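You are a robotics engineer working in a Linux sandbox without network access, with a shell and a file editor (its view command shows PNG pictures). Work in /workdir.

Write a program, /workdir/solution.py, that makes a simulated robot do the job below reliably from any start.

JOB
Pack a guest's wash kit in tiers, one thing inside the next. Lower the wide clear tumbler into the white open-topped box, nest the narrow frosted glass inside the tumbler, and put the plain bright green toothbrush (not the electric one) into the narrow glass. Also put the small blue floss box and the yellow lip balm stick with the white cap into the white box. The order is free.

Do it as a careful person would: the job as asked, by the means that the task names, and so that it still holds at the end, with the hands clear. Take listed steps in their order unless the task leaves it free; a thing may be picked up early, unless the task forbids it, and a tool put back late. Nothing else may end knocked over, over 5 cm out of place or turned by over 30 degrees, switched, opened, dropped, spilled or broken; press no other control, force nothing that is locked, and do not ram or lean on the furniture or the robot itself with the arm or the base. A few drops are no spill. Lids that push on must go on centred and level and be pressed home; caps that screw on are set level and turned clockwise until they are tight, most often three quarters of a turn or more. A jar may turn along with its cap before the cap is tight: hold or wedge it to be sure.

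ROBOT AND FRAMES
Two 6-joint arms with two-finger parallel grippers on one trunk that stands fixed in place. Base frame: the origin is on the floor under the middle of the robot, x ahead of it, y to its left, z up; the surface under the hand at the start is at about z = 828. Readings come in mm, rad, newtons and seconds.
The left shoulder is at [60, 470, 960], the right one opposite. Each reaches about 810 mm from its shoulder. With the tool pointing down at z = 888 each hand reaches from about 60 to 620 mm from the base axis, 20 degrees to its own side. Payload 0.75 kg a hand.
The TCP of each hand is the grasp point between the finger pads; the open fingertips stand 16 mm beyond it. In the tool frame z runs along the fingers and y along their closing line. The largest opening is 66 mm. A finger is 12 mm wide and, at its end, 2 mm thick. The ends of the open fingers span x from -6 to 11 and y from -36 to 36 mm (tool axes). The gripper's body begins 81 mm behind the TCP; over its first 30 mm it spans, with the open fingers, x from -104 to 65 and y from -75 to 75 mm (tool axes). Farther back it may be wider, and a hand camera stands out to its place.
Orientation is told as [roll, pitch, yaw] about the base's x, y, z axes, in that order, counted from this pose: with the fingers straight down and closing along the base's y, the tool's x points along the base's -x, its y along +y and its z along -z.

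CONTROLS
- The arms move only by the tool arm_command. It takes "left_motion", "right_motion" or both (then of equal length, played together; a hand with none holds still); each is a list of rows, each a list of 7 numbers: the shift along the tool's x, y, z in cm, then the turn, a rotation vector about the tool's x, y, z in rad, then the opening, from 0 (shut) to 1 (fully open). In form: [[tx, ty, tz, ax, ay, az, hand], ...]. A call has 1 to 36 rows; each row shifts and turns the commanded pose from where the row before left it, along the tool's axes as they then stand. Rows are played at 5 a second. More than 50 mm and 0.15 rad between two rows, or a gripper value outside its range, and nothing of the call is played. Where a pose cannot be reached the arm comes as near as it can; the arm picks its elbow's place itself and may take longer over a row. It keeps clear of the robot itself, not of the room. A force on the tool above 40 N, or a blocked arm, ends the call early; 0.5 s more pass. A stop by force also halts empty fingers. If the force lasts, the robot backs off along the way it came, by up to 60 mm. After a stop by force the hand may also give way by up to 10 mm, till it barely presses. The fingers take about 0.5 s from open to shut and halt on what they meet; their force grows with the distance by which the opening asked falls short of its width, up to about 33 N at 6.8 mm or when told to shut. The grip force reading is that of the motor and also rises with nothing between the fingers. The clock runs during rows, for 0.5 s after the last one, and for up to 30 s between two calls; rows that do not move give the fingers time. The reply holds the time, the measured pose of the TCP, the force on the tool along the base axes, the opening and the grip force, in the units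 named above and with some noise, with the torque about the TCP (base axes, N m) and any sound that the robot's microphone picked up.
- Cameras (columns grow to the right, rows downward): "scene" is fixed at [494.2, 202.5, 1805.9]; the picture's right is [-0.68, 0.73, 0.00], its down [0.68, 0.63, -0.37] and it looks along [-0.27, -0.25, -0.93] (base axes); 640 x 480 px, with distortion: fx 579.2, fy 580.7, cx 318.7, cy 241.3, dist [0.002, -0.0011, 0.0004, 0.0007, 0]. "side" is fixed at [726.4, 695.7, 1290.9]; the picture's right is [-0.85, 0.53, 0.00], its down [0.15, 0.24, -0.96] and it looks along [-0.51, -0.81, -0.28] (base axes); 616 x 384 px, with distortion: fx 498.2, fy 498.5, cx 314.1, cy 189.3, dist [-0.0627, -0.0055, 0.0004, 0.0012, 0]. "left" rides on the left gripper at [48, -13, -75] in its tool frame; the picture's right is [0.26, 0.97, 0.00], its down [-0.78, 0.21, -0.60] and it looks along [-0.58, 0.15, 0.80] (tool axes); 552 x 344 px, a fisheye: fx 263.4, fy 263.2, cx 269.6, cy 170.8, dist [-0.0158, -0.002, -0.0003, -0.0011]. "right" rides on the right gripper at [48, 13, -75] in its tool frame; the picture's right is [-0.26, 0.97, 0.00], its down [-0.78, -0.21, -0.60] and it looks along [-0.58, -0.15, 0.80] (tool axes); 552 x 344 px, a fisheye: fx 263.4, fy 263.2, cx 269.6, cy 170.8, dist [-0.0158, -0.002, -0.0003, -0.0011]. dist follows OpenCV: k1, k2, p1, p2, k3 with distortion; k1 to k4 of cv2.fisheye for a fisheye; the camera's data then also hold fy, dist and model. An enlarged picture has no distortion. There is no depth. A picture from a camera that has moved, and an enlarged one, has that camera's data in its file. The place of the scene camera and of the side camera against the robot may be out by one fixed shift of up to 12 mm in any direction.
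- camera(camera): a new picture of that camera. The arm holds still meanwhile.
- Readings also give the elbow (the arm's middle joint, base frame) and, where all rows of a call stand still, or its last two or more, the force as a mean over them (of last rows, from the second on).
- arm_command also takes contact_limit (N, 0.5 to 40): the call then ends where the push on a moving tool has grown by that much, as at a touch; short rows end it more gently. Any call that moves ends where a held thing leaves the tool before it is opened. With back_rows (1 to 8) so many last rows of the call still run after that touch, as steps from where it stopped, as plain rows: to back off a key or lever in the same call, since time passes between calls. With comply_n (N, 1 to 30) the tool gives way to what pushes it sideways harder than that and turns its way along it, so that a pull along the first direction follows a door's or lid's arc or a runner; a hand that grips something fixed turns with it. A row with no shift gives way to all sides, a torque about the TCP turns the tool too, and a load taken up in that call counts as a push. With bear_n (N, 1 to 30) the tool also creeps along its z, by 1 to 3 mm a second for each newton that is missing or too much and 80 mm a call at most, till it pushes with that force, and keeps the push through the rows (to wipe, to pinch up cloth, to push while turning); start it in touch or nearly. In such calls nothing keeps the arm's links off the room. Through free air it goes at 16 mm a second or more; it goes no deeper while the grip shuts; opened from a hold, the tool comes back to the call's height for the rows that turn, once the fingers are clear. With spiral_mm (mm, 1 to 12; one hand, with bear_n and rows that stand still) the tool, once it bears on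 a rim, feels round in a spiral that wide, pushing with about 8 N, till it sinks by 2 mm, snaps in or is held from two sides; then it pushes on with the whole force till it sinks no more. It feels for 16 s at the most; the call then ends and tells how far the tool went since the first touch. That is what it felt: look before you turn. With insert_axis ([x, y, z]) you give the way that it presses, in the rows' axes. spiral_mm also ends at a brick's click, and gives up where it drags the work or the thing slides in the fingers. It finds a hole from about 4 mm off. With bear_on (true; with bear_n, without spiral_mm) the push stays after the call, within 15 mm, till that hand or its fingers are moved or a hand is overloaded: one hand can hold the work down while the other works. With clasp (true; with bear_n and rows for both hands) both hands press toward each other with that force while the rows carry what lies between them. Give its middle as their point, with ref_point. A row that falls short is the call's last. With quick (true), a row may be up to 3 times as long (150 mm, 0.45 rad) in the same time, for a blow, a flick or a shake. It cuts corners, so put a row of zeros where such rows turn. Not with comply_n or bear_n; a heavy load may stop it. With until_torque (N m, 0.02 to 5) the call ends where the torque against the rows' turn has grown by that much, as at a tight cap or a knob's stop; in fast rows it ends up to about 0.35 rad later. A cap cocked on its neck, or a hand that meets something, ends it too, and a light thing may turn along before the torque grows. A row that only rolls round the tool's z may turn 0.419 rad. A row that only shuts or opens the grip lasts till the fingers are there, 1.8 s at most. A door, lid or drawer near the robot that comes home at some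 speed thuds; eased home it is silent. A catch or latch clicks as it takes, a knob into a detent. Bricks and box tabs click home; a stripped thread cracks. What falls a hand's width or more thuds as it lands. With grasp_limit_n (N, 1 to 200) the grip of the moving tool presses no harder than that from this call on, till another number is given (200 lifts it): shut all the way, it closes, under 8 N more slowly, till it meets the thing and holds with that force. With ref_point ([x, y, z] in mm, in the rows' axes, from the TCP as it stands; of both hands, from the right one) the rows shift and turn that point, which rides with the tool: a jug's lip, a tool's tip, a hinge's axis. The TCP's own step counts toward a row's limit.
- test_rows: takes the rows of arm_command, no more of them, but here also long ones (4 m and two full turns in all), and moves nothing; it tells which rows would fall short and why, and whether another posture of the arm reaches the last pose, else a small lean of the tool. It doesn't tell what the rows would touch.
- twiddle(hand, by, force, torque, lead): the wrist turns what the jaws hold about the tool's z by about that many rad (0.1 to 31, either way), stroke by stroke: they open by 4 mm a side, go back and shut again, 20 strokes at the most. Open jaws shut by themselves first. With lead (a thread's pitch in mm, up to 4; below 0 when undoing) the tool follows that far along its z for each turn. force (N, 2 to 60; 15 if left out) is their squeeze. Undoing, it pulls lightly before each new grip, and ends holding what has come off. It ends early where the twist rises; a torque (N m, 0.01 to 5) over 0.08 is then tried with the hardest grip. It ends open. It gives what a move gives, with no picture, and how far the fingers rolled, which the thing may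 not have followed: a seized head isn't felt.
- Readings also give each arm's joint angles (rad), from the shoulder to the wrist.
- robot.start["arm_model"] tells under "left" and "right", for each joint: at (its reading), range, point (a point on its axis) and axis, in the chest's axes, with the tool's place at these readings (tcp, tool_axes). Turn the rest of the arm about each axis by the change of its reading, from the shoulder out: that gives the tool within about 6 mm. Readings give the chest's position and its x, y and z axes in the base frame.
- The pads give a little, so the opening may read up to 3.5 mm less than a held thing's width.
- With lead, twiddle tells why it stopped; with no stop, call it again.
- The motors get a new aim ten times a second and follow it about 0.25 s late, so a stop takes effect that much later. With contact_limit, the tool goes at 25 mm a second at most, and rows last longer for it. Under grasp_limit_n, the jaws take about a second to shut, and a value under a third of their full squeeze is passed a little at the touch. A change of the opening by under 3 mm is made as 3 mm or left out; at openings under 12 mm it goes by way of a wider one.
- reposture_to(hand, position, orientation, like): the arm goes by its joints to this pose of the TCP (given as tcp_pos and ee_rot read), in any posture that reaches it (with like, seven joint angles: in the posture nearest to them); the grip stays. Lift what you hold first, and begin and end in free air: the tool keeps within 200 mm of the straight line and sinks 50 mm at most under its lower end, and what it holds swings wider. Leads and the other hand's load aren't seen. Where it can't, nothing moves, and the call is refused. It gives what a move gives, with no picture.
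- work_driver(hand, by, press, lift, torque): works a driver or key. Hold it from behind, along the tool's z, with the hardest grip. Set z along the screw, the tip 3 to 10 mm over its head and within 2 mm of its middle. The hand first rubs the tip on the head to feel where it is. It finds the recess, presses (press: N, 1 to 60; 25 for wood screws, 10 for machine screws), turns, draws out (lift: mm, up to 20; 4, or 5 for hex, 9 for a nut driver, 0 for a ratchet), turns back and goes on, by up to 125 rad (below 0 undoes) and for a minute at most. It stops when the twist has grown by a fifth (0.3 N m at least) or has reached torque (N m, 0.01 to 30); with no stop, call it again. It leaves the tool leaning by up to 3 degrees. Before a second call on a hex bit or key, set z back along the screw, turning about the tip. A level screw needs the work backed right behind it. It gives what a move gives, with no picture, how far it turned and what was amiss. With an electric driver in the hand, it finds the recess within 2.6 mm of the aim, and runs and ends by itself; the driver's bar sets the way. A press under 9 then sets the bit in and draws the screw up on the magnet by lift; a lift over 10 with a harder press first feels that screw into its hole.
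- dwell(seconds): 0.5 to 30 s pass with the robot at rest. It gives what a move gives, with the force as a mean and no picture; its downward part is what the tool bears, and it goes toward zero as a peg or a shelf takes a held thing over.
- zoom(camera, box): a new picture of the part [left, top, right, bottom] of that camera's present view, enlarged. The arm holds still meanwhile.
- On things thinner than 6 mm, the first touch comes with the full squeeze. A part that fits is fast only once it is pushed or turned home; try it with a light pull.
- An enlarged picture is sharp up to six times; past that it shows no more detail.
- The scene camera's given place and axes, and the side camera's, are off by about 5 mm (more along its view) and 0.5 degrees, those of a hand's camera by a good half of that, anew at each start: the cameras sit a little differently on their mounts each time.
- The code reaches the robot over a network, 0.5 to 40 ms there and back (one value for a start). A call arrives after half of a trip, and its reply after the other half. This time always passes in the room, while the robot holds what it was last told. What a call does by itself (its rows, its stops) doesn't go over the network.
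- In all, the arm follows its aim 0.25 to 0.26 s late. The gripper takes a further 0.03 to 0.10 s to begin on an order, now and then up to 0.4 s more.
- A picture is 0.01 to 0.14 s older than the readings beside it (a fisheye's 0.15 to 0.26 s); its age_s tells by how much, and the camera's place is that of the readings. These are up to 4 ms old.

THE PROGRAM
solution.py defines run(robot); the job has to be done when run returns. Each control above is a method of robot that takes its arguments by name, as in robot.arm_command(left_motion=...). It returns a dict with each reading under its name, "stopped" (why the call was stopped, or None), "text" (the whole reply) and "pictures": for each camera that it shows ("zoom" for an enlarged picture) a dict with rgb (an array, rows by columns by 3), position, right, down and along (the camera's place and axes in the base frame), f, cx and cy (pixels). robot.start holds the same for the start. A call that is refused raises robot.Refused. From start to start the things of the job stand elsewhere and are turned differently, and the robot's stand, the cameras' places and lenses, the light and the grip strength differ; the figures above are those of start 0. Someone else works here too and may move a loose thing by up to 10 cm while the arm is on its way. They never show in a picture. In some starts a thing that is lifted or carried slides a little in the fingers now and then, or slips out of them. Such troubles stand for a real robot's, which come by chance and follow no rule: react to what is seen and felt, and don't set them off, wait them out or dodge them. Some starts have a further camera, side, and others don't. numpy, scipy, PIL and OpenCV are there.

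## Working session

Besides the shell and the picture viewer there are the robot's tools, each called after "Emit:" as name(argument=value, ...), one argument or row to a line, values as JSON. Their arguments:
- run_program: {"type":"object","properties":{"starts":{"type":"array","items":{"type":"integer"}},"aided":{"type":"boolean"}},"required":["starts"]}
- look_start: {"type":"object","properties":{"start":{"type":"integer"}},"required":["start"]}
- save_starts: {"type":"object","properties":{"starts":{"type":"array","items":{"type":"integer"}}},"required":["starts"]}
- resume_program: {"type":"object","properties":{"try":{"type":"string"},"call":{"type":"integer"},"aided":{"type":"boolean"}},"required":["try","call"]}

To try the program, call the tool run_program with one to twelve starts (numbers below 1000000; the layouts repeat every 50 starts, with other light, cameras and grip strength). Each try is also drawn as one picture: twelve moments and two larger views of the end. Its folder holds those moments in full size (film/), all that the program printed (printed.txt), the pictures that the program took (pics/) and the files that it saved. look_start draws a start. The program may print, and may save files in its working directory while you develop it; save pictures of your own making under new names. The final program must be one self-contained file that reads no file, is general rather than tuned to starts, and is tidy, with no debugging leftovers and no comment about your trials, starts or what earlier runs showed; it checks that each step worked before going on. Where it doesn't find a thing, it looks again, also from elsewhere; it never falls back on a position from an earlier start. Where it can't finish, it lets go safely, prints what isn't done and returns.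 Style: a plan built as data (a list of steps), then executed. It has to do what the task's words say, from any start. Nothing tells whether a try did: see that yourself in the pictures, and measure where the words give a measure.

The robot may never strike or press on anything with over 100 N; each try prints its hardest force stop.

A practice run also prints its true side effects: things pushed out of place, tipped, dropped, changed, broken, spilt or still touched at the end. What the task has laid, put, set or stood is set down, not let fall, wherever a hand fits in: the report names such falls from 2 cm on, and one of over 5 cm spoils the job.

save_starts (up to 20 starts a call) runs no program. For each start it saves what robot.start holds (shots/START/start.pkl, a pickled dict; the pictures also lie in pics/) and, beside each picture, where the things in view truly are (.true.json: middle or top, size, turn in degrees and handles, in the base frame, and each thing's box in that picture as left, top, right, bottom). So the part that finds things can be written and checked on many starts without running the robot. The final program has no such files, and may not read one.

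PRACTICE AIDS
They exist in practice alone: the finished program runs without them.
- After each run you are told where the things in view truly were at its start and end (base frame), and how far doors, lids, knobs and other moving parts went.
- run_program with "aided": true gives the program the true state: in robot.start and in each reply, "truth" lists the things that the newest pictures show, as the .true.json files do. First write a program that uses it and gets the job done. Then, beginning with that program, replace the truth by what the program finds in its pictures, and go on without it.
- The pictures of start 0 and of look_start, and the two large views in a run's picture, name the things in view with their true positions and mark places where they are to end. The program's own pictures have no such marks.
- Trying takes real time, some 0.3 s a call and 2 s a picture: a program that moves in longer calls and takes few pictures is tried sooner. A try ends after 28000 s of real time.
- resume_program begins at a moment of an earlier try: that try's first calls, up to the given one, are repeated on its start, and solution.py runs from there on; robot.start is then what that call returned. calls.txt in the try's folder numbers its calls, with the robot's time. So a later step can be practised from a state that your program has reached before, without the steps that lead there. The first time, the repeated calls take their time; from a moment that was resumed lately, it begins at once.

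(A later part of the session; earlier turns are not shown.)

View /workdir/runs/043_start47/film.png

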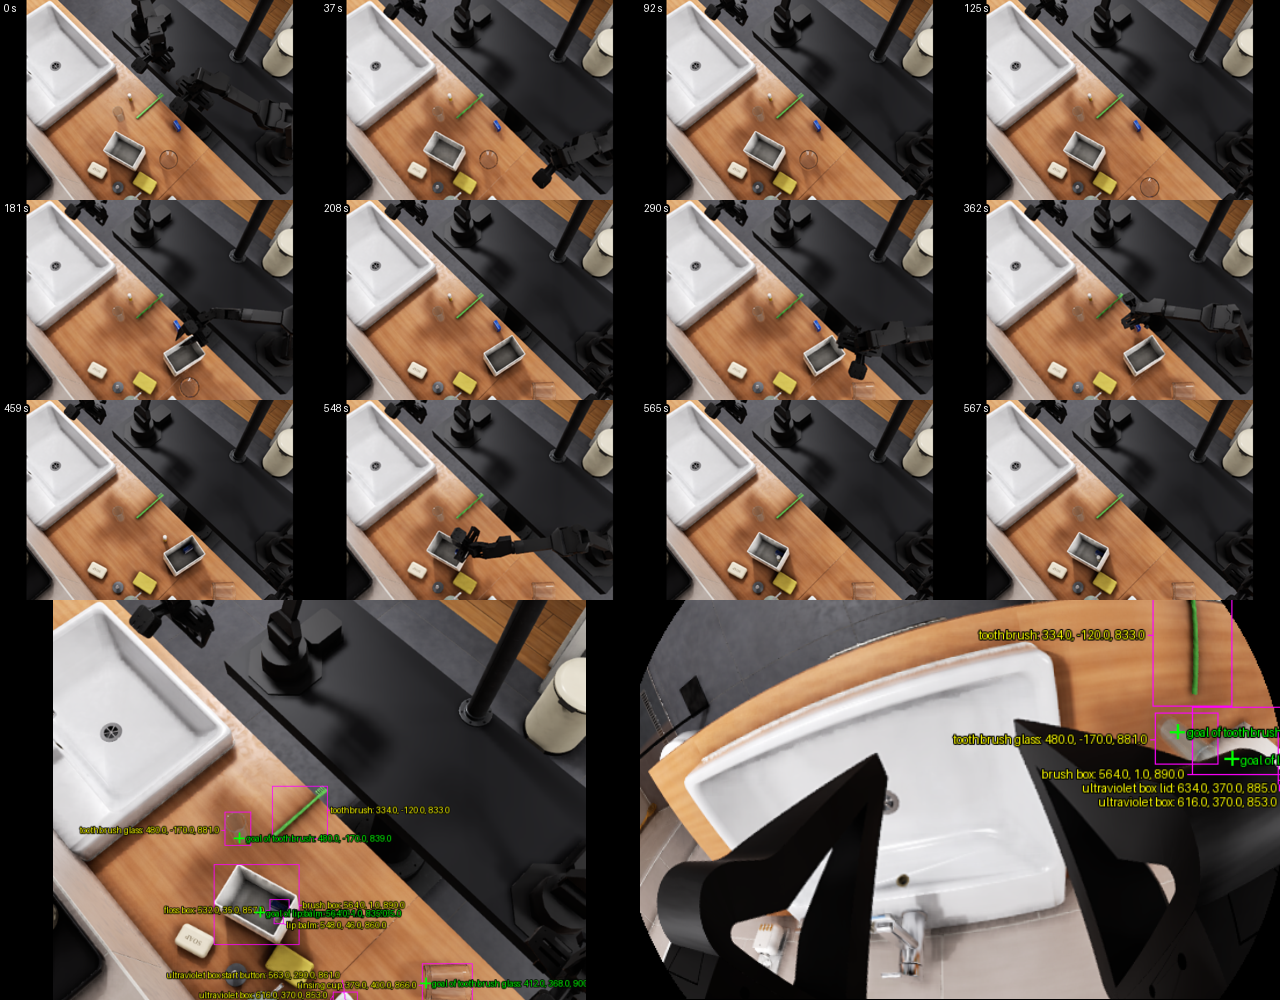

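```bash
cd /workdir; cmp solution.py final_043.py && echo same; cat src/p1_geometry.py src/p2_things.py src/p3_vision.py
```

```text
same
"""Pack a wash kit: floss, lip balm and tumbler into the box, glass into the tumbler, brush into the glass.

Things are found by fitting their outlines to the pictures. The same fits calibrate the scene camera and
both arms (Belief). The Planner builds the plan as a list of Steps, choosing grips and ways against a model
of the hand; a box that the hands cannot reach down into is fetched, filled and put back. The Job executes
the steps and checks each one. After any trouble it looks again and plans what is left.
Lengths are in mm, angles in rad.
"""
import contextlib
import functools
import itertools
from dataclasses import dataclass, replace

import cv2
import numpy as np
from scipy.spatial.transform import Rotation

X, Y, Z = range(3)
DEG = np.pi / 180
COUNTER = 828.0
HANDS = ("left", "right")


class Trouble(Exception):
    """A step did not work as planned."""


class Overload(Trouble):
    """An arm was stopped by the force on it."""


# ---------------------------------------------------------------- poses (4 x 4, may be stacked)

def shift(x=0.0, y=0.0, z=0.0):
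    x, y, z = np.broadcast_arrays(x, y, z)
    T = np.zeros(x.shape + (4, 4)) + np.eye(4)
    T[..., 0, 3], T[..., 1, 3], T[..., 2, 3] = x, y, z
    return T


def spin(axis, angle):
    angle = np.asarray(angle, float)
    T = np.zeros(angle.shape + (4, 4)) + np.eye(4)
    i, j = (axis + 1) % 3, (axis + 2) % 3
    T[..., i, i] = T[..., j, j] = np.cos(angle)
    T[..., j, i], T[..., i, j] = np.sin(angle), -np.sin(angle)
    return T


def nudge(step):
    """The pose for a shift and a rotation vector."""
    step = np.asarray(step, float)
    T = shift(step[..., 0], step[..., 1], step[..., 2])
    T[..., :3, :3] = Rotation.from_rotvec(step[..., 3:].reshape(-1, 3)).as_matrix().reshape(T.shape[:-2] + (3, 3))
    return T


def step_of(T):
    """The shift and the rotation vector of a pose."""
    turn = Rotation.from_matrix(T[..., :3, :3].reshape(-1, 3, 3)).as_rotvec().reshape(T.shape[:-2] + (3,))
    return np.concatenate([T[..., :3, 3], turn], -1)


def extent(steps):
    """The size of shifts and turns, with a turn counted as the way of a point 300 mm out."""
    return np.maximum(np.linalg.norm(steps[..., :3], axis=-1), 300 * np.linalg.norm(steps[..., 3:], axis=-1))


def invert(T):
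    out = np.zeros_like(T)
    out[..., :3, :3] = np.swapaxes(T[..., :3, :3], -1, -2)
    out[..., :3, 3] = -np.einsum("...ij,...j->...i", out[..., :3, :3], T[..., :3, 3])
    out[..., 3, 3] = 1
    return out


def apply(T, points):
    return points @ np.swapaxes(T[..., :3, :3], -1, -2) + T[..., None, :3, 3]


def flat(place):
    """The pose for (x, y, yaw)."""
    place = np.asarray(place, float)
    return shift(place[..., 0], place[..., 1]) @ spin(Z, place[..., 2])


def place_of(T):
    return np.stack([T[..., 0, 3], T[..., 1, 3], np.arctan2(T[..., 1, 0], T[..., 0, 0])], -1)


def blend(A, B, share):
    """Poses on the straight way from A to B."""
    return A @ nudge(np.multiply.outer(share, step_of(invert(A) @ B)))


def pointing(yaw, lean=0.0):
    """The tool pointing down, turned by yaw, with its fingers leant toward where the hand camera looks."""
    return spin(Z, yaw) @ spin(Y, np.pi - np.asarray(lean, float))


def stands(pose):
    return pose[Z, Z] > 0.7


def unit(v):
    return v / (np.linalg.norm(v, axis=-1, keepdims=True) + 1e-12)


def combos(*axes):
    """All combinations of the values, as one array for each axis."""
    return [a.ravel() for a in np.meshgrid(*[np.asarray(a, float) for a in axes], indexing="ij")]


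class Kinematics:
    """Joints: azimuth, upper arm from the vertical, elbow bend, forearm roll, wrist pitch, wrist roll."""

    LOW = np.array([-2.0, -0.9, 0.38, -1.7, 0.3, -2.85])
    HIGH = np.array([2.0, 1.33, 2.4, 1.7, 2.08, 2.85])
    EASY_BEND, LEAST_BEND = 1.05, 0.78    # the straighter the elbow, the greater a force the joints' friction reads as

    def __init__(self, model, chest):
        points = np.array(model["point"])
        self.shoulder = points[1] + chest
        self.upper = np.linalg.norm(points[3] - points[1])
        self.fore = np.linalg.norm(points[5] - points[3])
        self.hand = np.linalg.norm(model["tcp"] - points[5])

    def forward(self, q):
        az, up, bend, twist, pitch, roll = np.moveaxis(q, -1, 0)
        return (shift(*self.shoulder) @ spin(Z, az) @ spin(Y, up) @ shift(z=self.upper) @ spin(Y, bend)
                @ shift(z=self.fore) @ spin(Z, twist) @ spin(Y, pitch) @ spin(Z, roll) @ shift(z=self.hand))

    def inverse(self, T, least_bend=0.0):
        d = T[..., :3, 3] - self.hand * T[..., :3, 2] - self.shoulder
        az = np.arctan2(d[..., 1], d[..., 0])
        cosine = ((d ** 2).sum(-1) - self.upper ** 2 - self.fore ** 2) / (2 * self.upper * self.fore)
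        bend = np.arccos(np.clip(cosine, -1, np.cos(least_bend)))
        up = (np.arctan2(np.hypot(d[..., 0], d[..., 1]), d[..., 2])
              - np.arctan2(self.fore * np.sin(bend), self.upper + self.fore * np.cos(bend)))
        M = spin(Y, -up - bend) @ spin(Z, -az) @ T
        return np.stack([az, up, bend, np.arctan2(M[..., 1, 2], M[..., 0, 2]), np.arccos(np.clip(M[..., 2, 2], -1, 1)),
                         np.arctan2(M[..., 2, 1], -M[..., 2, 0])], -1)

    def slack(self, q):
        """How far the joints are from their working limits; below 0 the pose is out of reach."""
        return np.minimum(q - self.LOW, self.HIGH - q).min(-1)

    def lever(self, q):
        """How far the wrist stands out from the shoulder, in metres."""
        return (self.upper * np.sin(q[..., 1]) + self.fore * np.sin(q[..., 1] + q[..., 2])) / 1000


# ---------------------------------------------------------------- the things and their outlines

WHITE, BLUE, GREEN, YELLOW, BLACK, WALL, LIP, FROST, DARK_RING, PALE_RING = range(10)
FINGERTIP, WIDEST = 15.3, 66.0


def strokes(point, tangent, out, cue, limit=-1.0, rounding=0.0):
    """Outline samples. Each shows where the silhouette's normal lies within `limit` (a cosine) of `out`."""
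    rows = np.ones((len(point), 13))
    rows[:, 0:3], rows[:, 3:6], rows[:, 6:9] = point, unit(np.array(tangent, float)), unit(np.array(out, float))
    rows[:, 9:12] = limit, rounding, cue
    return rows


def faint(*parts):
    """Samples that help a fit but often do not show."""
    rows = np.vstack(parts)
    rows[:, 12] = 0.5
    return rows


def spaced(a, b, step):
    count = max(1, int(round(np.linalg.norm(np.subtract(b, a)) / step)))
    return np.add(a, np.multiply.outer((np.arange(count) + 0.5) / count, np.subtract(b, a)))


def circle(radius, step):
    angle = spaced(0, 2 * np.pi, step / radius)
    return np.stack([np.cos(angle), np.sin(angle), 0 * angle], 1)


def ring(radius, z, cue, step, facing=0):
    """A circle that always shows, or the edge of a cylinder's end that faces up (1) or down (-1)."""
    out = circle(radius, step)
    return strokes(out * radius + [0, 0, z], np.cross([0, 0, 1], out), out + [0, 0, facing], cue, 0.707 if facing else -1)


def flanks(radii, heights, cue, step):
    axis = spaced([0, 0, heights[0]], [0, 0, heights[1]], step)
    rows = np.vstack([strokes(axis, [0, 0, 1], [side, 0.01 * side, 0], cue) for side in (-1, 1)])
    rows[:, 10] = np.interp(rows[:, Z], heights, radii)
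    return rows


def cuboid(half_x, half_y, low, high):
    return np.stack(np.meshgrid([-half_x, half_x], [-half_y, half_y], [low, high], indexing="ij"), -1)


def block(corners, cue, step, rounding=0.0):
    """The edges of a solid with 2 x 2 x 2 corners."""
    middle, rows = corners.mean((0, 1, 2)), []
    for axis, i, j in itertools.product(range(3), (0, 1), (0, 1)):
        c = np.moveaxis(corners, axis, 0)
        a, b = c[:, i, j]
        normals = [unit(np.cross(b - a, other - a)) for other in (c[0, 1 - i, j], c[0, i, 1 - j])]
        first, second = [n * np.sign(n @ (a - middle)) for n in normals]
        rows.append(strokes(spaced(a, b, step), b - a, first + second, cue, first @ unit(first + second), rounding))
    return np.vstack(rows)


def box_outline():
    c = cuboid(71.0, 46.0, 0.0, 125.0)[:, :, 1].reshape(4, 3)[[0, 1, 3, 2, 0]]
    lip = [strokes(spaced(a, b, 12), b - a, -(a + b) * [1, 1, 0], LIP) for a, b in zip(c, c[1:])]
    return np.vstack([block(cuboid(72.5, 47.5, 2.5, 122.5), WALL, 8, 2.5), faint(*lip)])


def brush_outline():
    head = block(cuboid(10.5, 4.0, 158.0, 184.0) + [6.0, 0, 0], GREEN, 5)
    return np.vstack([flanks((5.1, 3.85), (2, 154), GREEN, 8), ring(5, 0, GREEN, 4, -1),
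                      head[(head[:, Z] > 159) | (head[:, X] > 6)]])


def glass_outline():
    return np.vstack([ring(24.8, 105, FROST, 3.5, 1), ring(23.4, 105, PALE_RING, 3.5, -1),
                      faint(ring(19.2, 6, FROST, 7), flanks((21.0, 24.0), (10, 100), FROST, 10))])


def lying_glass_outline():
    return np.vstack([flanks((21.9, 24.7), (3, 102), FROST, 5), ring(24.8, 105, FROST, 5, 1), ring(21.8, 0, FROST, 5, -1)])


def balm_outline():
    return np.vstack([ring(8.6, 65.7, WHITE, 2.5, 1), flanks((9, 9), (41, 64), WHITE, 4), ring(9, 40, WHITE, 3, -1),
                      flanks((8.9, 8.9), (2, 34), YELLOW, 7), ring(8.5, 0, YELLOW, 5, -1)])


def finger_outline(opening):
    rows = []
    for side in (-1, 1):
        corners = np.array([[[(x + back * dx, side * (opening / 2 + y + back * dy), FINGERTIP - back) for back in (0, 36)]
                             for y, dy in ((-0.08, 0.093), (1.63, 0.434))] for x, dx in ((-1.4, -0.347), (8.4, 0.199))])
        edges = block(corners, BLACK, 1.5)
        rows.append(edges[edges[:, Z] > FINGERTIP - 30])
    return np.vstack(rows)


@dataclass(frozen=True)
class Kind:
    """A thing in its own frame: the origin is in the middle of its foot and z runs up it."""
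    title: str
    half: tuple          # half its length and width
    height: float
    outline: np.ndarray
    rests: tuple         # (pose on a surface, period of its yaw, colour at its middle or None) for each way it may rest
    grain: float         # how finely it is searched for
    wall: float = 0.0
    floor: float = 0.0
    taper: float = 0.0   # how much narrower its foot is, on each side
    proof: float = 0.55  # the share of its outline that must show for it to count as found

    @property
    def round(self):
        return self.half[0] == self.half[1]

    @property
    def middle(self):
        return shift(z=self.height / 2)

    @property
    def radius(self):
        return float(np.linalg.norm([*self.half, self.height / 2]))


def lying(height, thickness, roll=0.0):
    return shift(-height / 2, 0, thickness / 2) @ spin(Y, np.pi / 2) @ spin(Z, roll)


UPRIGHT = np.eye(4)
KINDS = {
    "box": Kind("white box", (75, 50), 125, box_outline(), ((UPRIGHT, np.pi, None),), 12, wall=4, floor=4, proof=0.68),
    "tumbler": Kind("tumbler", (40, 40), 92, ring(38.5, 91.5, DARK_RING, 4), ((UPRIGHT, 0, None),), 3,
                    wall=3, floor=12, taper=3),
    "glass": Kind("narrow glass", (25, 25), 105, glass_outline(), ((UPRIGHT, 0, None),), 2.5, wall=3, floor=8, taper=3),
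    "floss": Kind("floss box", (22.5, 9), 50, block(cuboid(21.6, 8.1, 0.8, 49.2), BLUE, 4, 0.8),
                  ((UPRIGHT, np.pi, BLUE), (lying(50, 18, np.pi / 2), np.pi, BLUE), (lying(50, 45), np.pi, BLUE)), 4),
    "balm": Kind("lip balm", (9, 9), 66, balm_outline(), ((UPRIGHT, 0, None), (lying(66, 17.5), 2 * np.pi, YELLOW)), 3.5),
    "brush": Kind("toothbrush", (5, 5), 184, brush_outline(),
                  tuple((lying(184, 10, roll), 2 * np.pi, GREEN) for roll in (np.pi / 2, -np.pi / 2)), 4),
}
LYING_GLASS = replace(KINDS["glass"], outline=lying_glass_outline(), grain=7, proof=0.75,
                      rests=((shift(-52.5, 0, 22) @ spin(Y, np.pi / 2 - 3 / 105), np.pi, None),))
BOX_INSIDE = np.array([71.0, 46.0])
HOLDERS = {"tumbler": "box", "floss": "box", "balm": "box", "glass": "tumbler", "brush": "glass"}
SMALL = ("floss", "balm")
COLOURS = {"floss": BLUE, "balm": YELLOW, "brush": GREEN}


def outline_of(name, pose):
    return (LYING_GLASS if name == "glass" and not stands(pose) else KINDS[name]).outline


# ---------------------------------------------------------------- pictures

def lookup(image, u, v):
    count, width = u.size, 1024
    padded = [np.resize(np.asarray(a, np.float32).ravel(), (count // width + 1, width)) for a in (u, v)]
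    values = cv2.remap(image, *padded, cv2.INTER_LINEAR, borderMode=cv2.BORDER_REPLICATE)
    return values.reshape((-1,) + image.shape[2:])[:count].reshape(u.shape + image.shape[2:])


@dataclass
class Trace:
    """The outline samples that face the camera, for one or many poses of a thing."""
    owner: np.ndarray    # the pose that each belongs to
    point: np.ndarray    # in the thing's frame
    normal: np.ndarray
    cue: np.ndarray
    trust: np.ndarray
    grain: np.ndarray    # mm for one step across the outline
    pixel: np.ndarray
    across: np.ndarray   # pixels for one such step
    clear: np.ndarray    # in the picture and not hidden


class View:
    """One picture, its lens, and how much each pixel looks like each cue."""

    def __init__(self, camera, picture):
        self.camera, self.lens = camera, picture
        left, _, right = np.linalg.svd(np.array([picture["right"], picture["down"], picture["along"]], float).T)
        self.read = shift(*picture["position"])
        self.read[:3, :3] = left @ right
        self.rgb = cv2.GaussianBlur(np.asarray(picture["rgb"], np.float32), (0, 0), 0.7)
        self.height, self.width = self.rgb.shape[:2]
        r, g, b = np.moveaxis(self.rgb, 2, 0)
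        top = self.rgb.max(2)
        warmth = (r - b) / (r + b + 12)
        hue = (g - b) / np.maximum(r - b, 8)
        shade = np.log(top + 15)
        colours = [np.minimum((0.27 - np.abs(warmth)) / 0.15, (top - 70) / 40) - np.abs(2 * g - r - b) / (top + 12),
                   (b - g - 2) / (b + 15) / 0.2, (g - np.maximum(r, b)) / (g + 15) / 0.2,
                   np.minimum((hue - 0.55) / 0.15, (warmth - 0.2) / 0.15), (60 - top) / 25]
        colours = np.clip(colours, 0, 1)
        contrasts = [colours[WHITE] + 0.7 * np.log(b + 15), shade / 0.12, -warmth / 0.04, -shade / 0.3, -warmth / 0.05]
        self.cues = np.vstack([*colours, *contrasts])
        robot = (top < 40) & (b < r + 12), (top < 100) & (np.abs(warmth) < 0.1)    # surely, and maybe
        self.black, self.dim = (cv2.morphologyEx(mask.astype(np.float32), cv2.MORPH_OPEN, np.ones((7, 7))) for mask in robot)
        self.wood = ((warmth > 0.14) & (hue > 0.22) & (hue < 0.62) & (top > 45)).astype(np.float32)

    def project(self, points):
        """Pixels of points in the camera's frame."""
        x, y, z = np.moveaxis(points, -1, 0)
        k = self.lens.get("dist")
        if self.lens.get("model") == "fisheye":
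            r = np.hypot(x, y) + 1e-6
            angle = np.arctan2(r, z)
            a = np.minimum(angle * angle, 2.5)
            scale = angle * (1 + a * (k[0] + a * (k[1] + a * (k[2] + a * k[3])))) / r
            x, y = x * scale, y * scale
        else:
            x, y = x / np.maximum(z, 1), y / np.maximum(z, 1)
            if k is not None:
                a = np.minimum(x * x + y * y, 1.0)
                scale = 1 + a * (k[0] + a * (k[1] + a * k[4]))
                x, y = (x * scale + 2 * k[2] * x * y + k[3] * (a + 2 * x * x),
                        y * scale + 2 * k[3] * x * y + k[2] * (a + 2 * y * y))
        return np.stack([self.lens["cx"] + self.lens["f"] * x, self.lens["cy"] + self.lens.get("fy", self.lens["f"]) * y], -1)

    def shows(self, pixel, border=3):
        return ((pixel > border) & (pixel < np.array([self.width, self.height]) - 1 - border)).all(-1)

    def cue_at(self, cue, pixel):
        return lookup(self.cues, pixel[..., 0], np.clip(pixel[..., 1], 0, self.height - 1) + cue * self.height)

    def trace(self, outline, poses, box=None):
        """Outline of a thing at these poses in the camera's frame; `box` is the pose of a box that may hide it."""
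        outline, poses = outline.astype(np.float32), poses.astype(np.float32)
        eyes = invert(poses)[:, :3, 3]
        point, tangent, out = outline[:, 0:3], outline[:, 3:6], outline[:, 6:9]
        lever = np.cross(out, tangent)
        facing = (lever * point).sum(1) - eyes @ lever.T
        along = (tangent * point).sum(1) - eyes @ tangent.T
        aside = (point ** 2).sum(1) - 2 * eyes @ point.T + (eyes ** 2).sum(1)[:, None] - along ** 2
        owner, i = np.nonzero(np.abs(facing) > outline[:, 9] * np.sqrt(np.maximum(aside, 0)))
        ray = point[i] - eyes[owner]
        normal = unit(np.cross(tangent[i], ray)) * np.sign(facing[owner, i])[:, None]
        point, cue = point[i] + normal * outline[i, 10:11], outline[i, 11].astype(int)
        grain = np.maximum(0.7, np.linalg.norm(ray, axis=1) / np.float32(self.lens["f"]))
        turn = poses[owner, :3, :3]
        seen = np.einsum("nij,nj->ni", turn, point) + poses[owner, :3, 3]
        pixel = self.project(seen)
        across = self.project(seen + np.einsum("nij,nj->ni", turn, normal) * grain[:, None]) - pixel
        clear = self.shows(pixel) & ((lookup(self.black, *(pixel - 1.5 * across).T) < 0.1) | (cue == BLACK))
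        if box is not None:
            clear &= ~behind_walls(invert(box), seen)
        return Trace(owner, point, normal, cue, outline[i, 12], grain, pixel, across, clear)

    def match(self, outline, poses, slack, box=None):
        """The share of the outline that the picture bears out at each pose, to within `slack` steps."""
        shares = []
        for part in np.array_split(poses, len(poses) * len(outline) // 200000 + 1):
            t = self.trace(outline, part, box)
            outer, inner, middle, beyond, outside = (self.cue_at(t.cue, t.pixel + t.across * (slack * s))
                                                     for s in (-1, -0.4, 0, 0.4, 1))
            core = np.maximum(inner, middle)
            contrast = np.where(t.cue >= DARK_RING, np.maximum(core, beyond) - np.maximum(outer, outside),
                                np.maximum(core, outer) - outside)
            votes = np.where(t.clear, np.clip(contrast, 0, 1), 0.15)
            shares.append(np.bincount(t.owner, votes * t.trust, len(part)) / (np.bincount(t.owner, t.trust, len(part)) + 1))
        return np.concatenate(shares)

    def edges(self, t, reach):
        """How many steps outward of each traced sample its edge lies, and whether one was found."""
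        steps = np.arange(-reach - 3, reach + 3.1, 0.5)
        pixels = t.pixel[:, None] + t.across[:, None] * steps[:, None]
        cue, rgb = self.cue_at(t.cue[:, None], pixels), lookup(self.rgb, pixels[..., 0], pixels[..., 1])
        ridge = (cue[:, 4:-8] + cue[:, 5:-7] + cue[:, 6:-6] + cue[:, 7:-5] + cue[:, 8:-4]) / 5
        ridge = ridge - np.maximum(cue[:, :-12], cue[:, 12:])
        step = np.clip(np.maximum(cue[:, 2:-10], cue[:, 4:-8]) - cue[:, 10:-2], 0, 1)
        slope = np.linalg.norm(rgb[:, 7:-5] - rgb[:, 5:-7], axis=2)
        is_ring = t.cue[:, None] >= DARK_RING
        strength = np.where(is_ring, ridge, step)
        response = np.where(is_ring, ridge, slope * (step > 0.3))
        rows, best = np.arange(len(cue)), response.argmax(1)
        peak = np.clip(best, 1, response.shape[1] - 2)
        before, at, after = (np.where(is_ring, ridge, slope)[rows, peak + k] for k in (-1, 0, 1))
        offset = steps[6:-6][peak] + np.clip(0.25 * (before - after) / np.minimum(before - 2 * at + after, -1e-6), -0.3, 0.3)
        return offset, t.clear & (best == peak) & (strength[rows, peak] > 0.3)


def behind_walls(to_box, points):
    """Which of these points, given in a camera's frame, the box's walls hide from it."""
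    eye, ray = to_box[:3, 3], points @ to_box[:3, :3].T
    hidden = np.zeros(len(points), bool)
    for axis, side in itertools.product((X, Y), (-1, 1)):
        share = (side * (BOX_INSIDE[axis] + 2) - eye[axis]) / (ray[:, axis] + 1e-9)
        hit = eye + share[:, None] * ray
        hidden |= ((share > 0) & (share < 1) & (np.abs(hit[:, 1 - axis]) < BOX_INSIDE[1 - axis] + 5)
                   & (hit[:, Z] < KINDS["box"].height + 3) & (hit[:, Z] > -3))
    share = -eye[Z] / (ray[:, Z] + 1e-9)
    return hidden | (share > 0) & (share < 0.99) & (np.abs(eye + share[:, None] * ray)[:, :2] < BOX_INSIDE + 5).all(1)


def scan(view, eye, kind, low, high, level, box=None):
    """Likely poses of a thing that rests at this level between two corners, as (share matched, pose), best first."""
    to_camera, found = invert(eye), []
    spots = np.stack(combos(*[np.arange(a, b + 0.1, kind.grain) for a, b in zip(low, high)], [level]), 1)
    for rest, period, colour in kind.rests:
        pixel = view.project(apply(to_camera, spots + (rest @ kind.middle)[:3, 3]))
        keep = view.shows(pixel, -20) if colour is None else view.shows(pixel) & (view.cue_at(colour, pixel) > 0.5)
        if not keep.any():
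            continue
        turn = kind.grain / kind.radius * 1.3
        yaws = spaced(0, period, turn)
        index, yaw = combos(np.flatnonzero(keep), yaws)
        places = np.column_stack([spots[index.astype(int), :2], yaw])
        grain = max(0.7, np.linalg.norm(spots[keep].mean(0) - eye[:3, 3]) / view.lens["f"])

        def shares(at, slack, outline):
            return view.match(outline, to_camera @ shift(z=level) @ flat(at) @ rest, max(2.5, slack / grain), box)

        coarse = shares(places, kind.grain, kind.outline[::3])
        for _ in range(4):
            if coarse.max() < 0.2:
                break
            place = places[coarse.argmax()]
            coarse[np.linalg.norm(places[:, :2] - place[:2], axis=1) < 4 * kind.grain] = 0
            for scale in (1, 0.4):
                steps = np.linspace(-scale, scale, 5)
                near = place + np.stack(combos(steps * kind.grain, steps * kind.grain, steps * turn if period else [0]), 1)
                fine = shares(near, kind.grain * scale / 2, kind.outline)
                place = near[fine > fine.max() - 0.02].mean(0)
            found.append((fine.max(), shift(z=level) @ flat(place) @ rest))
    return sorted(found, key=lambda item: -item[0])
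```

```bash
cd /workdir; cat src/p4_belief.py src/p5_room.py
```

```text
# ---------------------------------------------------------------- where everything truly is

def reading(reply, hand):
    T = shift(*reply[hand + "_tcp_pos"])
    T[:3, :3] = Rotation.from_euler("xyz", reply[hand + "_ee_rot"]).as_matrix()
    return T @ spin(Y, np.pi)


def spread(mm, degrees):
    return np.concatenate([np.broadcast_to(mm, 3), np.broadcast_to(degrees, 3) * DEG])


@dataclass
class Anchor:
    """A thing lies at pivot @ (its error) @ rest, in the frame of the hand or thing that bears it, or of the base."""
    bearer: str
    pivot: np.ndarray
    rest: np.ndarray


@dataclass
class Sighting:
    clear: float     # share of the outline that is not hidden
    support: float   # share of that which the picture bears out
    count: int
    bare: float      # share of the outline that has surely nothing before it, not even a glass
    vacant: float    # share of that which shows no edge

    @property
    def seen(self):
        return self.clear > 0.25 and self.support > 0.55 and self.count >= 14

    @property
    def missing(self):
        return self.bare > 0.4 and self.vacant > 0.65


class Belief:
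    """One Gaussian over the errors of the cameras, the arms' readings and the things' poses."""

    def __init__(self, start):
        keys = (["scene", "shake", "home"] + [(hand, part) for hand in HANDS for part in ("joints", "base", "mount")]
                + list(KINDS) + [(name, "warp") for name in KINDS])
        self.slot = {key: slice(6 * i, 6 * i + 6) for i, key in enumerate(keys)}
        self.mean, self.cov = np.zeros(6 * len(keys)), np.zeros((6 * len(keys),) * 2)
        self.anchors, self.last, self.opening, self.read, self.mount = {}, {}, {}, {}, {}
        self.random = np.random.default_rng(0)
        self.arms = {hand: Kinematics(start["arm_model"][hand], np.array(start["chest position"])) for hand in HANDS}
        self.note(start)
        self.reset("scene", spread((7, 7, 10), 0.5))
        for hand in HANDS:
            self.reset((hand, "joints"), np.array([1.0, 0.8, 0.8, 2.8, 2.2, 3.2]) * DEG)
            self.reset((hand, "base"), spread(5, 0.4))
            self.reset((hand, "mount"), spread(3.5, 0.3))

    def note(self, reply):
        for hand in HANDS:
            self.read[hand], self.opening[hand] = reading(reply, hand), reply[hand + "_gripper_width"]

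    def state(self):
        return self.mean.copy(), self.cov.copy(), dict(self.anchors)

    def restore(self, state):
        self.mean, self.cov, self.anchors = (part.copy() for part in state)

    def reset(self, key, sigma):
        part = self.slot[key]
        self.mean[part] = self.cov[part] = self.cov[:, part] = 0
        self.loosen(key, sigma)

    def loosen(self, key, sigma):
        self.cov[self.slot[key], self.slot[key]] += np.diag(np.square(sigma))

    def tool(self, hand, read=None, x=None):
        """The true pose of a hand that reads so."""
        x, arm = self.mean if x is None else x, self.arms[hand]
        joints = arm.inverse(self.read[hand] if read is None else read) + x[..., self.slot[hand, "joints"]]
        return self.base(hand, x) @ arm.forward(joints)

    def base(self, hand, x):
        shoulder = self.arms[hand].shoulder
        return shift(*shoulder) @ nudge(x[..., self.slot[hand, "base"]]) @ shift(*-shoulder)

    def joints(self, hand, pose, least_bend=0.0):
        """What the joints read when the hand is truly at this pose."""
        return (self.arms[hand].inverse(invert(self.base(hand, self.mean)) @ pose, least_bend)
                - self.mean[self.slot[hand, "joints"]])

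    def eye(self, view, x=None):
        x = self.mean if x is None else x
        if view.camera == "scene":
            T = view.read @ nudge(x[..., self.slot["scene"]])
        else:
            mount = self.mount[view.camera]
            T = self.tool(view.camera, view.read @ invert(mount), x) @ mount @ nudge(x[..., self.slot[view.camera, "mount"]])
        return T @ nudge(x[..., self.slot["shake"]])

    def pose(self, name, x=None):
        x, anchor = self.mean if x is None else x, self.anchors[name]
        return self.frame(anchor.bearer, x) @ anchor.pivot @ nudge(x[..., self.slot[name]]) @ anchor.rest

    def frame(self, bearer, x=None):
        return self.tool(bearer, x=x) if bearer in HANDS else self.pose(bearer, x) if bearer else UPRIGHT

    def put(self, name, pose, sigma, bearer=None):
        """Note a thing at this pose; its error turns about the TCP if a hand bears it, else about its middle."""
        pose = invert(self.frame(bearer)) @ pose
        pivot = UPRIGHT if bearer in HANDS else shift(*(pose @ KINDS[name].middle)[:3, 3])
        self.anchors[name] = Anchor(bearer, pivot, invert(pivot) @ pose)
        self.reset(name, sigma)

    def mark_home(self):
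        """Keep the box's present pose as its home, which later pictures refine along with the cameras."""
        box, home = self.slot["box"], self.slot["home"]
        self.anchors["home"], self.mean[home], self.cov[home] = self.anchors["box"], self.mean[box], self.cov[box]
        self.cov[:, home] = self.cov[:, box]

    def forget(self, name):
        self.last[name] = self.pose(name)
        del self.anchors[name]

    def lost(self):
        return [name for name in KINDS if name not in self.anchors]

    def known(self, name):
        """Whether it is known where a thing and whatever bears it are."""
        bearer = self.anchors[name].bearer if name in self.anchors else name
        return bearer != name and (bearer not in KINDS or self.known(bearer))

    def things(self):
        return {name: self.pose(name) for name in KINDS if self.known(name)}

    def borne_by(self, bearer):
        return [name for name in KINDS if name in self.anchors and self.anchors[name].bearer == bearer]

    def take(self, camera, picture):
        """Make a view of a new picture."""
        view = View(camera, picture)
        self.reset("shake", spread(0.01, 0.005) if camera == "scene" else spread(0.5, 0.12))
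        if camera != "scene":
            self.mount.setdefault(camera, invert(self.read[camera]) @ view.read)
            self.read[camera] = view.read @ invert(self.mount[camera])
        return view

    def walls(self, view, name):
        """The box's pose in the camera's frame, where it may hide this thing."""
        if name in HOLDERS and self.known("box"):
            return invert(self.eye(view)) @ self.pose("box")
        return None

    def screen(self, view, name):
        """A mask of the pixels where the robot or other things may stand before this one."""
        eye, things = self.eye(view), self.things()
        away = {other: np.linalg.norm((pose @ KINDS[other].middle - eye)[:3, 3]) for other, pose in things.items()}
        return view.dim + silhouettes(view, eye, [(other, things[other]) for other in things if away[other] < away.get(name, 0)])

    def relative(self, view, names, x):
        to_camera = invert(self.eye(view, x))
        return [to_camera @ (self.tool(view.camera, x=x) if name == "fingers" else
                             self.pose(name, x) @ nudge(x[..., self.slot[name, "warp"]])) for name in names]

    def linearise(self, view, names, root, z):
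        """Each thing's pose before the camera, and how it moves with the whitened errors z."""
        x = self.mean + root @ z + 1e-3 * np.vstack([np.zeros(len(root)), root.T])
        return [(T[0], step_of(invert(T[0]) @ T[1:]).T / 1e-3) for T in self.relative(view, names, x)]

    def hunt(self, view, names, outlines, root):
        """Search the errors that move the outlines most, for the best coarse match."""
        z = np.zeros(root.shape[1])
        parts = self.linearise(view, names, root, z)
        traces = [view.trace(outline, T[None]) for outline, (T, _) in zip(outlines, parts)]
        moves = np.vstack([(leverage(t) @ H)[view.shows(t.pixel, -40)] for t, (_, H) in zip(traces, parts)] + [z])
        _, sizes, ways = np.linalg.svd(moves / np.sqrt(len(moves)), full_matrices=False)
        if sizes[0] < 1.0:
            return z
        ways = ways[:7][sizes[:7] > 0.25]
        centre, cov, slack = np.zeros(len(ways)), np.eye(len(ways)) * 1.5, min(8.0, sizes[0])
        walls = [self.walls(view, name) for name in names]
        for _ in range(2 + int(np.log2(sizes[0]))):
            tries = self.random.multivariate_normal(centre, cov, 1200)
            score = -0.5 * (tries ** 2).sum(1)
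            for outline, (T, H), t, box in zip(outlines, parts, traces, walls):
                weight = np.clip(0.7 * t.clear.sum(), 30, 80)
                score += weight * view.match(outline[::2], T @ nudge(tries @ ways @ H.T), max(2.5, slack), box)
            best = tries[np.argsort(-score)[:30]]
            centre, cov, slack = best[:6].mean(0), np.atleast_2d(np.cov(best.T)) * 1.3, slack * 0.65
        return centre @ ways

    def fit(self, view, names, hunt=True):
        """Fit these things' outlines to a view and learn from those that it bears out."""
        if not names:
            return {}
        outlines = [finger_outline(self.opening[view.camera]) if name == "fingers" else outline_of(name, self.pose(name))
                    for name in names]
        for name in set(names) & set(KINDS):
            self.reset((name, "warp"), spread(0.35, 0.15))
        values, vectors = np.linalg.eigh(self.cov)
        root = (vectors * np.sqrt(np.abs(values)))[:, values > 1e-11]
        root = np.hstack([np.zeros((len(root), len(names))), root])    # each outline may also look swollen or shrunk
        z = self.hunt(view, names, outlines, root) if hunt else np.zeros(root.shape[1])
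        walls, screens, sightings = [self.walls(view, name) for name in names], [self.screen(view, name) for name in names], {}
        for stage, reach in enumerate((4, 3, 2, 2, 2)):
            rows, offsets = [], []
            for i, (name, (T, H)) in enumerate(zip(names, self.linearise(view, names, root, z))):
                t = view.trace(outlines[i], T[None], walls[i])
                offset, found = view.edges(t, reach)
                main, hit = t.trust == 1, found & (np.abs(offset) < 1.2)
                clear = main & t.clear
                bare = clear & (lookup(screens[i], *(t.pixel - 1.5 * t.across).T) < 0.1)
                sightings[name] = Sighting(share_of(clear, main), share_of(hit, clear), int((hit & clear).sum()),
                                           share_of(bare, main), share_of(~hit, bare))
                found &= stage < 4 or sightings[name].seen
                slopes = leverage(t) @ H
                slopes[:, i] = 0.4
                rows.append((slopes * t.trust[:, None])[found])
                offsets.append(((offset - 0.4 * z[i]) * t.trust)[found])
            J, offset, change = np.vstack(rows), np.concatenate(offsets), np.zeros(len(z))
            for _ in range(4):
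                weight = 1 / (1 + ((offset - J @ change) / (0.3 * reach)) ** 2) / 0.8 ** 2
                information = np.eye(len(z)) + J.T @ (J * weight[:, None])
                change = np.linalg.solve(information, J.T @ (weight * offset) - z)
            z = z + change
        if z @ z > 45:
            return {name: replace(sighting, support=0.0, vacant=1.0) for name, sighting in sightings.items()}
        self.mean = self.mean + root @ z
        self.cov = root @ np.linalg.solve(information, root.T)
        return sightings


def share_of(part, whole):
    return (part & whole).sum() / max(whole.sum(), 1)


def leverage(t):
    """Steps across the outline for each small shift and turn of the thing."""
    return np.hstack([t.normal, np.cross(t.point, t.normal)]) / t.grain[:, None]


# ---------------------------------------------------------------- clearances

def beyond(*excesses):
    """The distance from a corner of a solid, given how far a point lies outside each of its faces."""
    worst = functools.reduce(np.maximum, excesses)
    return np.where(worst > 0, np.sqrt(sum(np.maximum(e, 0) ** 2 for e in excesses)), worst)


class Body:
    """A thing as points along its edges and as a distance function."""

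    def __init__(self, kind):
        self.kind, h = kind, kind.height
        if kind.round:
            r = kind.half[0]
            levels = [(r, h), (r - kind.wall, h), (r - kind.taper, 0)] + [(r, z) for z in np.arange(8, h, 8) if not kind.wall]
            points = [circle(radius, 6) * radius + [0, 0, z] for radius, z in levels]
        else:
            points = [block(cuboid(*kind.half, 0, h), 0, 7)[:, :3], cuboid(*kind.half, 0, h).reshape(-1, 3)]
            inner = block(cuboid(*np.subtract(kind.half, kind.wall), 0, h), 0, 6)[:, :3]
            points.append(inner[inner[:, Z] == h])
        self.points = np.vstack(points).astype(np.float32)
        self.centre, self.radius = np.array([0, 0, h / 2]), kind.radius
        self.sunk = np.full(len(self.points), 20.0 if kind.round else 30.0)    # a thing may come close to the counter

    def distance(self, points):
        x, y, z = np.moveaxis(points, -1, 0)
        k = self.kind
        if k.round:
            side = np.sqrt(x * x + y * y) - k.half[0] + k.taper * np.clip(1 - z / k.height, 0, 1)
        else:
            side = beyond(np.abs(x) - k.half[0], np.abs(y) - k.half[1])
        outside = beyond(side, np.maximum(z - k.height, -z))
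        if not k.wall:
            return outside
        inside = np.minimum(beyond(-side - k.wall, z - k.height), z - k.floor)
        return np.where((side < -k.wall) & (z > 0), inside, outside)


class HandBody:
    """The same for a hand. Its parts are given by x, y and how far they lie behind the fingertips."""

    BACK = (0, 40, 58, 64, 72, 76, 89)
    X_LOW = (-2, -15.5, -24, -27, -27, -19, -19)
    X_HIGH = (8.5, 17, 24.5, 27, 27, 19, 19)
    THICK = (1.6, 19, 25.5, 25.5, 25.5, 25.5, 25.5)
    PARTS = ((-19, 19, 75, 89, 114), (-33, 33, 50, 110, 116), (41, 65, 21, 85, 135), (-117, -63, 25, 113, 156),
             (-63, 41, 25, 116, 156), (-35, 35, 35, 156, 250))

    def __init__(self, opening):
        self.half_opening = opening / 2
        back = np.array([0, 7, 14, 22, 30, 40, 50, 58, 64, 72, 80])
        points = [np.stack([np.interp(back, self.BACK, xs), side * (opening / 2 + ys), FINGERTIP - back], 1)
                  for xs in (self.X_LOW, self.X_HIGH) for side in (-1, 1)
                  for ys in (0.09 * back, np.interp(back, self.BACK, self.THICK))]
        for x0, x1, y, s0, s1 in self.PARTS:
            corners = cuboid((x1 - x0) / 2, y, FINGERTIP - s0, FINGERTIP - s1) + [(x0 + x1) / 2, 0, 0]
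            points += [corners.reshape(-1, 3), block(corners, 0, 45)[:, :3]]
        self.points = np.vstack(points).astype(np.float32)
        self.centre, self.radius = np.array([-15, 0, -105]), 140
        self.sunk = np.where(self.points[:, Z] > 0, 8.0, 0.0)    # the fingertips may come close to the counter

    def distance(self, points):
        x, y, back = points[..., X], np.abs(points[..., Y]), FINGERTIP - points[..., Z]
        low, high, thick = (np.interp(back, self.BACK, v).astype(np.float32) for v in (self.X_LOW, self.X_HIGH, self.THICK))
        out = y - self.half_opening
        gap = beyond(0.94 * np.maximum(low - x, x - high), np.maximum(0.09 * back - out, 0.92 * (out - thick)),
                     np.maximum(-back, back - 89))
        for x0, x1, half, s0, s1 in self.PARTS:
            gap = np.minimum(gap, beyond(np.maximum(x0 - x, x - x1), y - half, np.maximum(s0 - back, back - s1)))
        return gap


BODIES = {name: Body(kind) for name, kind in KINDS.items()}
hand_body = functools.lru_cache(None)(HandBody)


def hull_of(pixels):
    return cv2.convexHull(np.round(pixels.clip(-5000, 5000)).astype(np.int32))


def silhouettes(view, eye, things):
    """A mask of the pixels that these (name, pose) things cover."""
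    mask = np.zeros_like(view.wood)
    for name, pose in things:
        points = apply(invert(eye) @ pose, BODIES[name].points)
        if points[:, Z].max() > 0:
            hull = hull_of(view.project(points[points[:, Z] > 0]))
            cv2.fillConvexPoly(mask, hull, 1.0)
            cv2.polylines(mask, [hull], True, 1.0, 5)
    return mask


class Counter:
    """Where the counter has been seen bare. Anything else behind its front edge counts as clutter.

    Clutter is taken to be TALL, or LOW where a camera has seen bare counter through the air at that height.
    """

    CORNER, CELL, SHAPE, LOW, TALL = np.array([150.0, -600.0]), 5.0, (150, 260), 70.0, 112.0

    def __init__(self):
        index = np.stack(np.meshgrid(*map(np.arange, self.SHAPE), indexing="ij"), -1)
        self.cells = np.stack([np.dstack([self.CORNER + self.CELL * index, np.full(self.SHAPE, COUNTER + z)])
                               for z in (0, self.LOW)])
        self.wood, self.other, self.covered = np.zeros((3, 2) + self.SHAPE)
        self.room = self.apart = self.apart_above = np.zeros(self.SHAPE, np.float32)
        self.front = self.CORNER[X]

    def add(self, view, eye, things):
        """Let a view vote on each cell that neither the robot nor one of these things hides."""
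        hidden = silhouettes(view, eye, things.items())
        points = apply(invert(eye), self.cells)
        pixel = view.project(points)
        steepness = (eye[Z, 3] - self.cells[..., Z]) / np.linalg.norm(points, axis=-1)
        wood, black, hidden = (lookup(image, pixel[..., 0], pixel[..., 1]) for image in (view.wood, view.black, hidden))
        weight = view.shows(pixel) * np.clip(steepness - 0.55, 0, 1)
        self.covered += weight * hidden
        weight = weight * (hidden < 0.5) * (black < 0.5)
        self.wood += weight * wood
        self.other += weight * (1 - wood)
        bare = smoothed(self.wood[0] + 0.02 * self.covered[0] > 0.6 * self.other[0])
        wide = bare.sum(0) > 25
        front = int(np.median(bare.argmax(0)[wide])) if wide.any() else 0
        bare[:front] = 0
        self.front, self.room = self.CORNER[X] + self.CELL * front, self.depth(bare)
        bare[:front + 4] = 1
        self.apart, self.apart_above = self.depth(bare), self.depth(bare | smoothed(bare | (self.wood[1] > 0.04), 7))

    def depth(self, mask):
        return self.CELL * (cv2.distanceTransform(mask, cv2.DIST_L2, 5) - 0.5)

    def at(self, table, points):
        index = (points[..., :2] - self.CORNER) / self.CELL
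        return lookup(table, index[..., 1], index[..., 0])

    def gap(self, points, sunk):
        above = points[..., Z] - COUNTER
        over_low = np.minimum(self.at(self.apart_above, points), above - self.LOW)
        return np.minimum(above + sunk, np.maximum.reduce([self.at(self.apart, points), over_low, above - self.TALL]))


def smoothed(mask, size=3):
    square = np.ones((size, size))
    return cv2.morphologyEx(cv2.morphologyEx(mask.astype(np.uint8), cv2.MORPH_CLOSE, square), cv2.MORPH_OPEN, square)


def clearance(body, poses, things, counter=None):
    """The least gap between a body at each pose and the (name, pose) things and the counter, up to 40."""
    shape, poses = poses.shape[:-2], poses.reshape(-1, 4, 4)
    gaps, centres = np.full(len(poses), 40.0), poses[:, :3, :3] @ body.centre + poses[:, :3, 3]
    for name, pose in things:
        other = BODIES[name]
        near = np.flatnonzero(other.distance(apply(invert(pose), centres)) < body.radius + 40)
        for part in np.array_split(near, len(near) // 150 + 1):
            relative = (invert(pose) @ poses[part]).astype(np.float32)
            gaps[part] = np.minimum.reduce([gaps[part], other.distance(apply(relative, body.points)).min(-1),
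                                            body.distance(apply(invert(relative), other.points)).min(-1)])
    if counter is not None and len(poses):
        gaps = np.minimum(gaps, counter.gap(apply(poses, body.points), body.sunk).min(-1))
    return gaps.reshape(shape)
```

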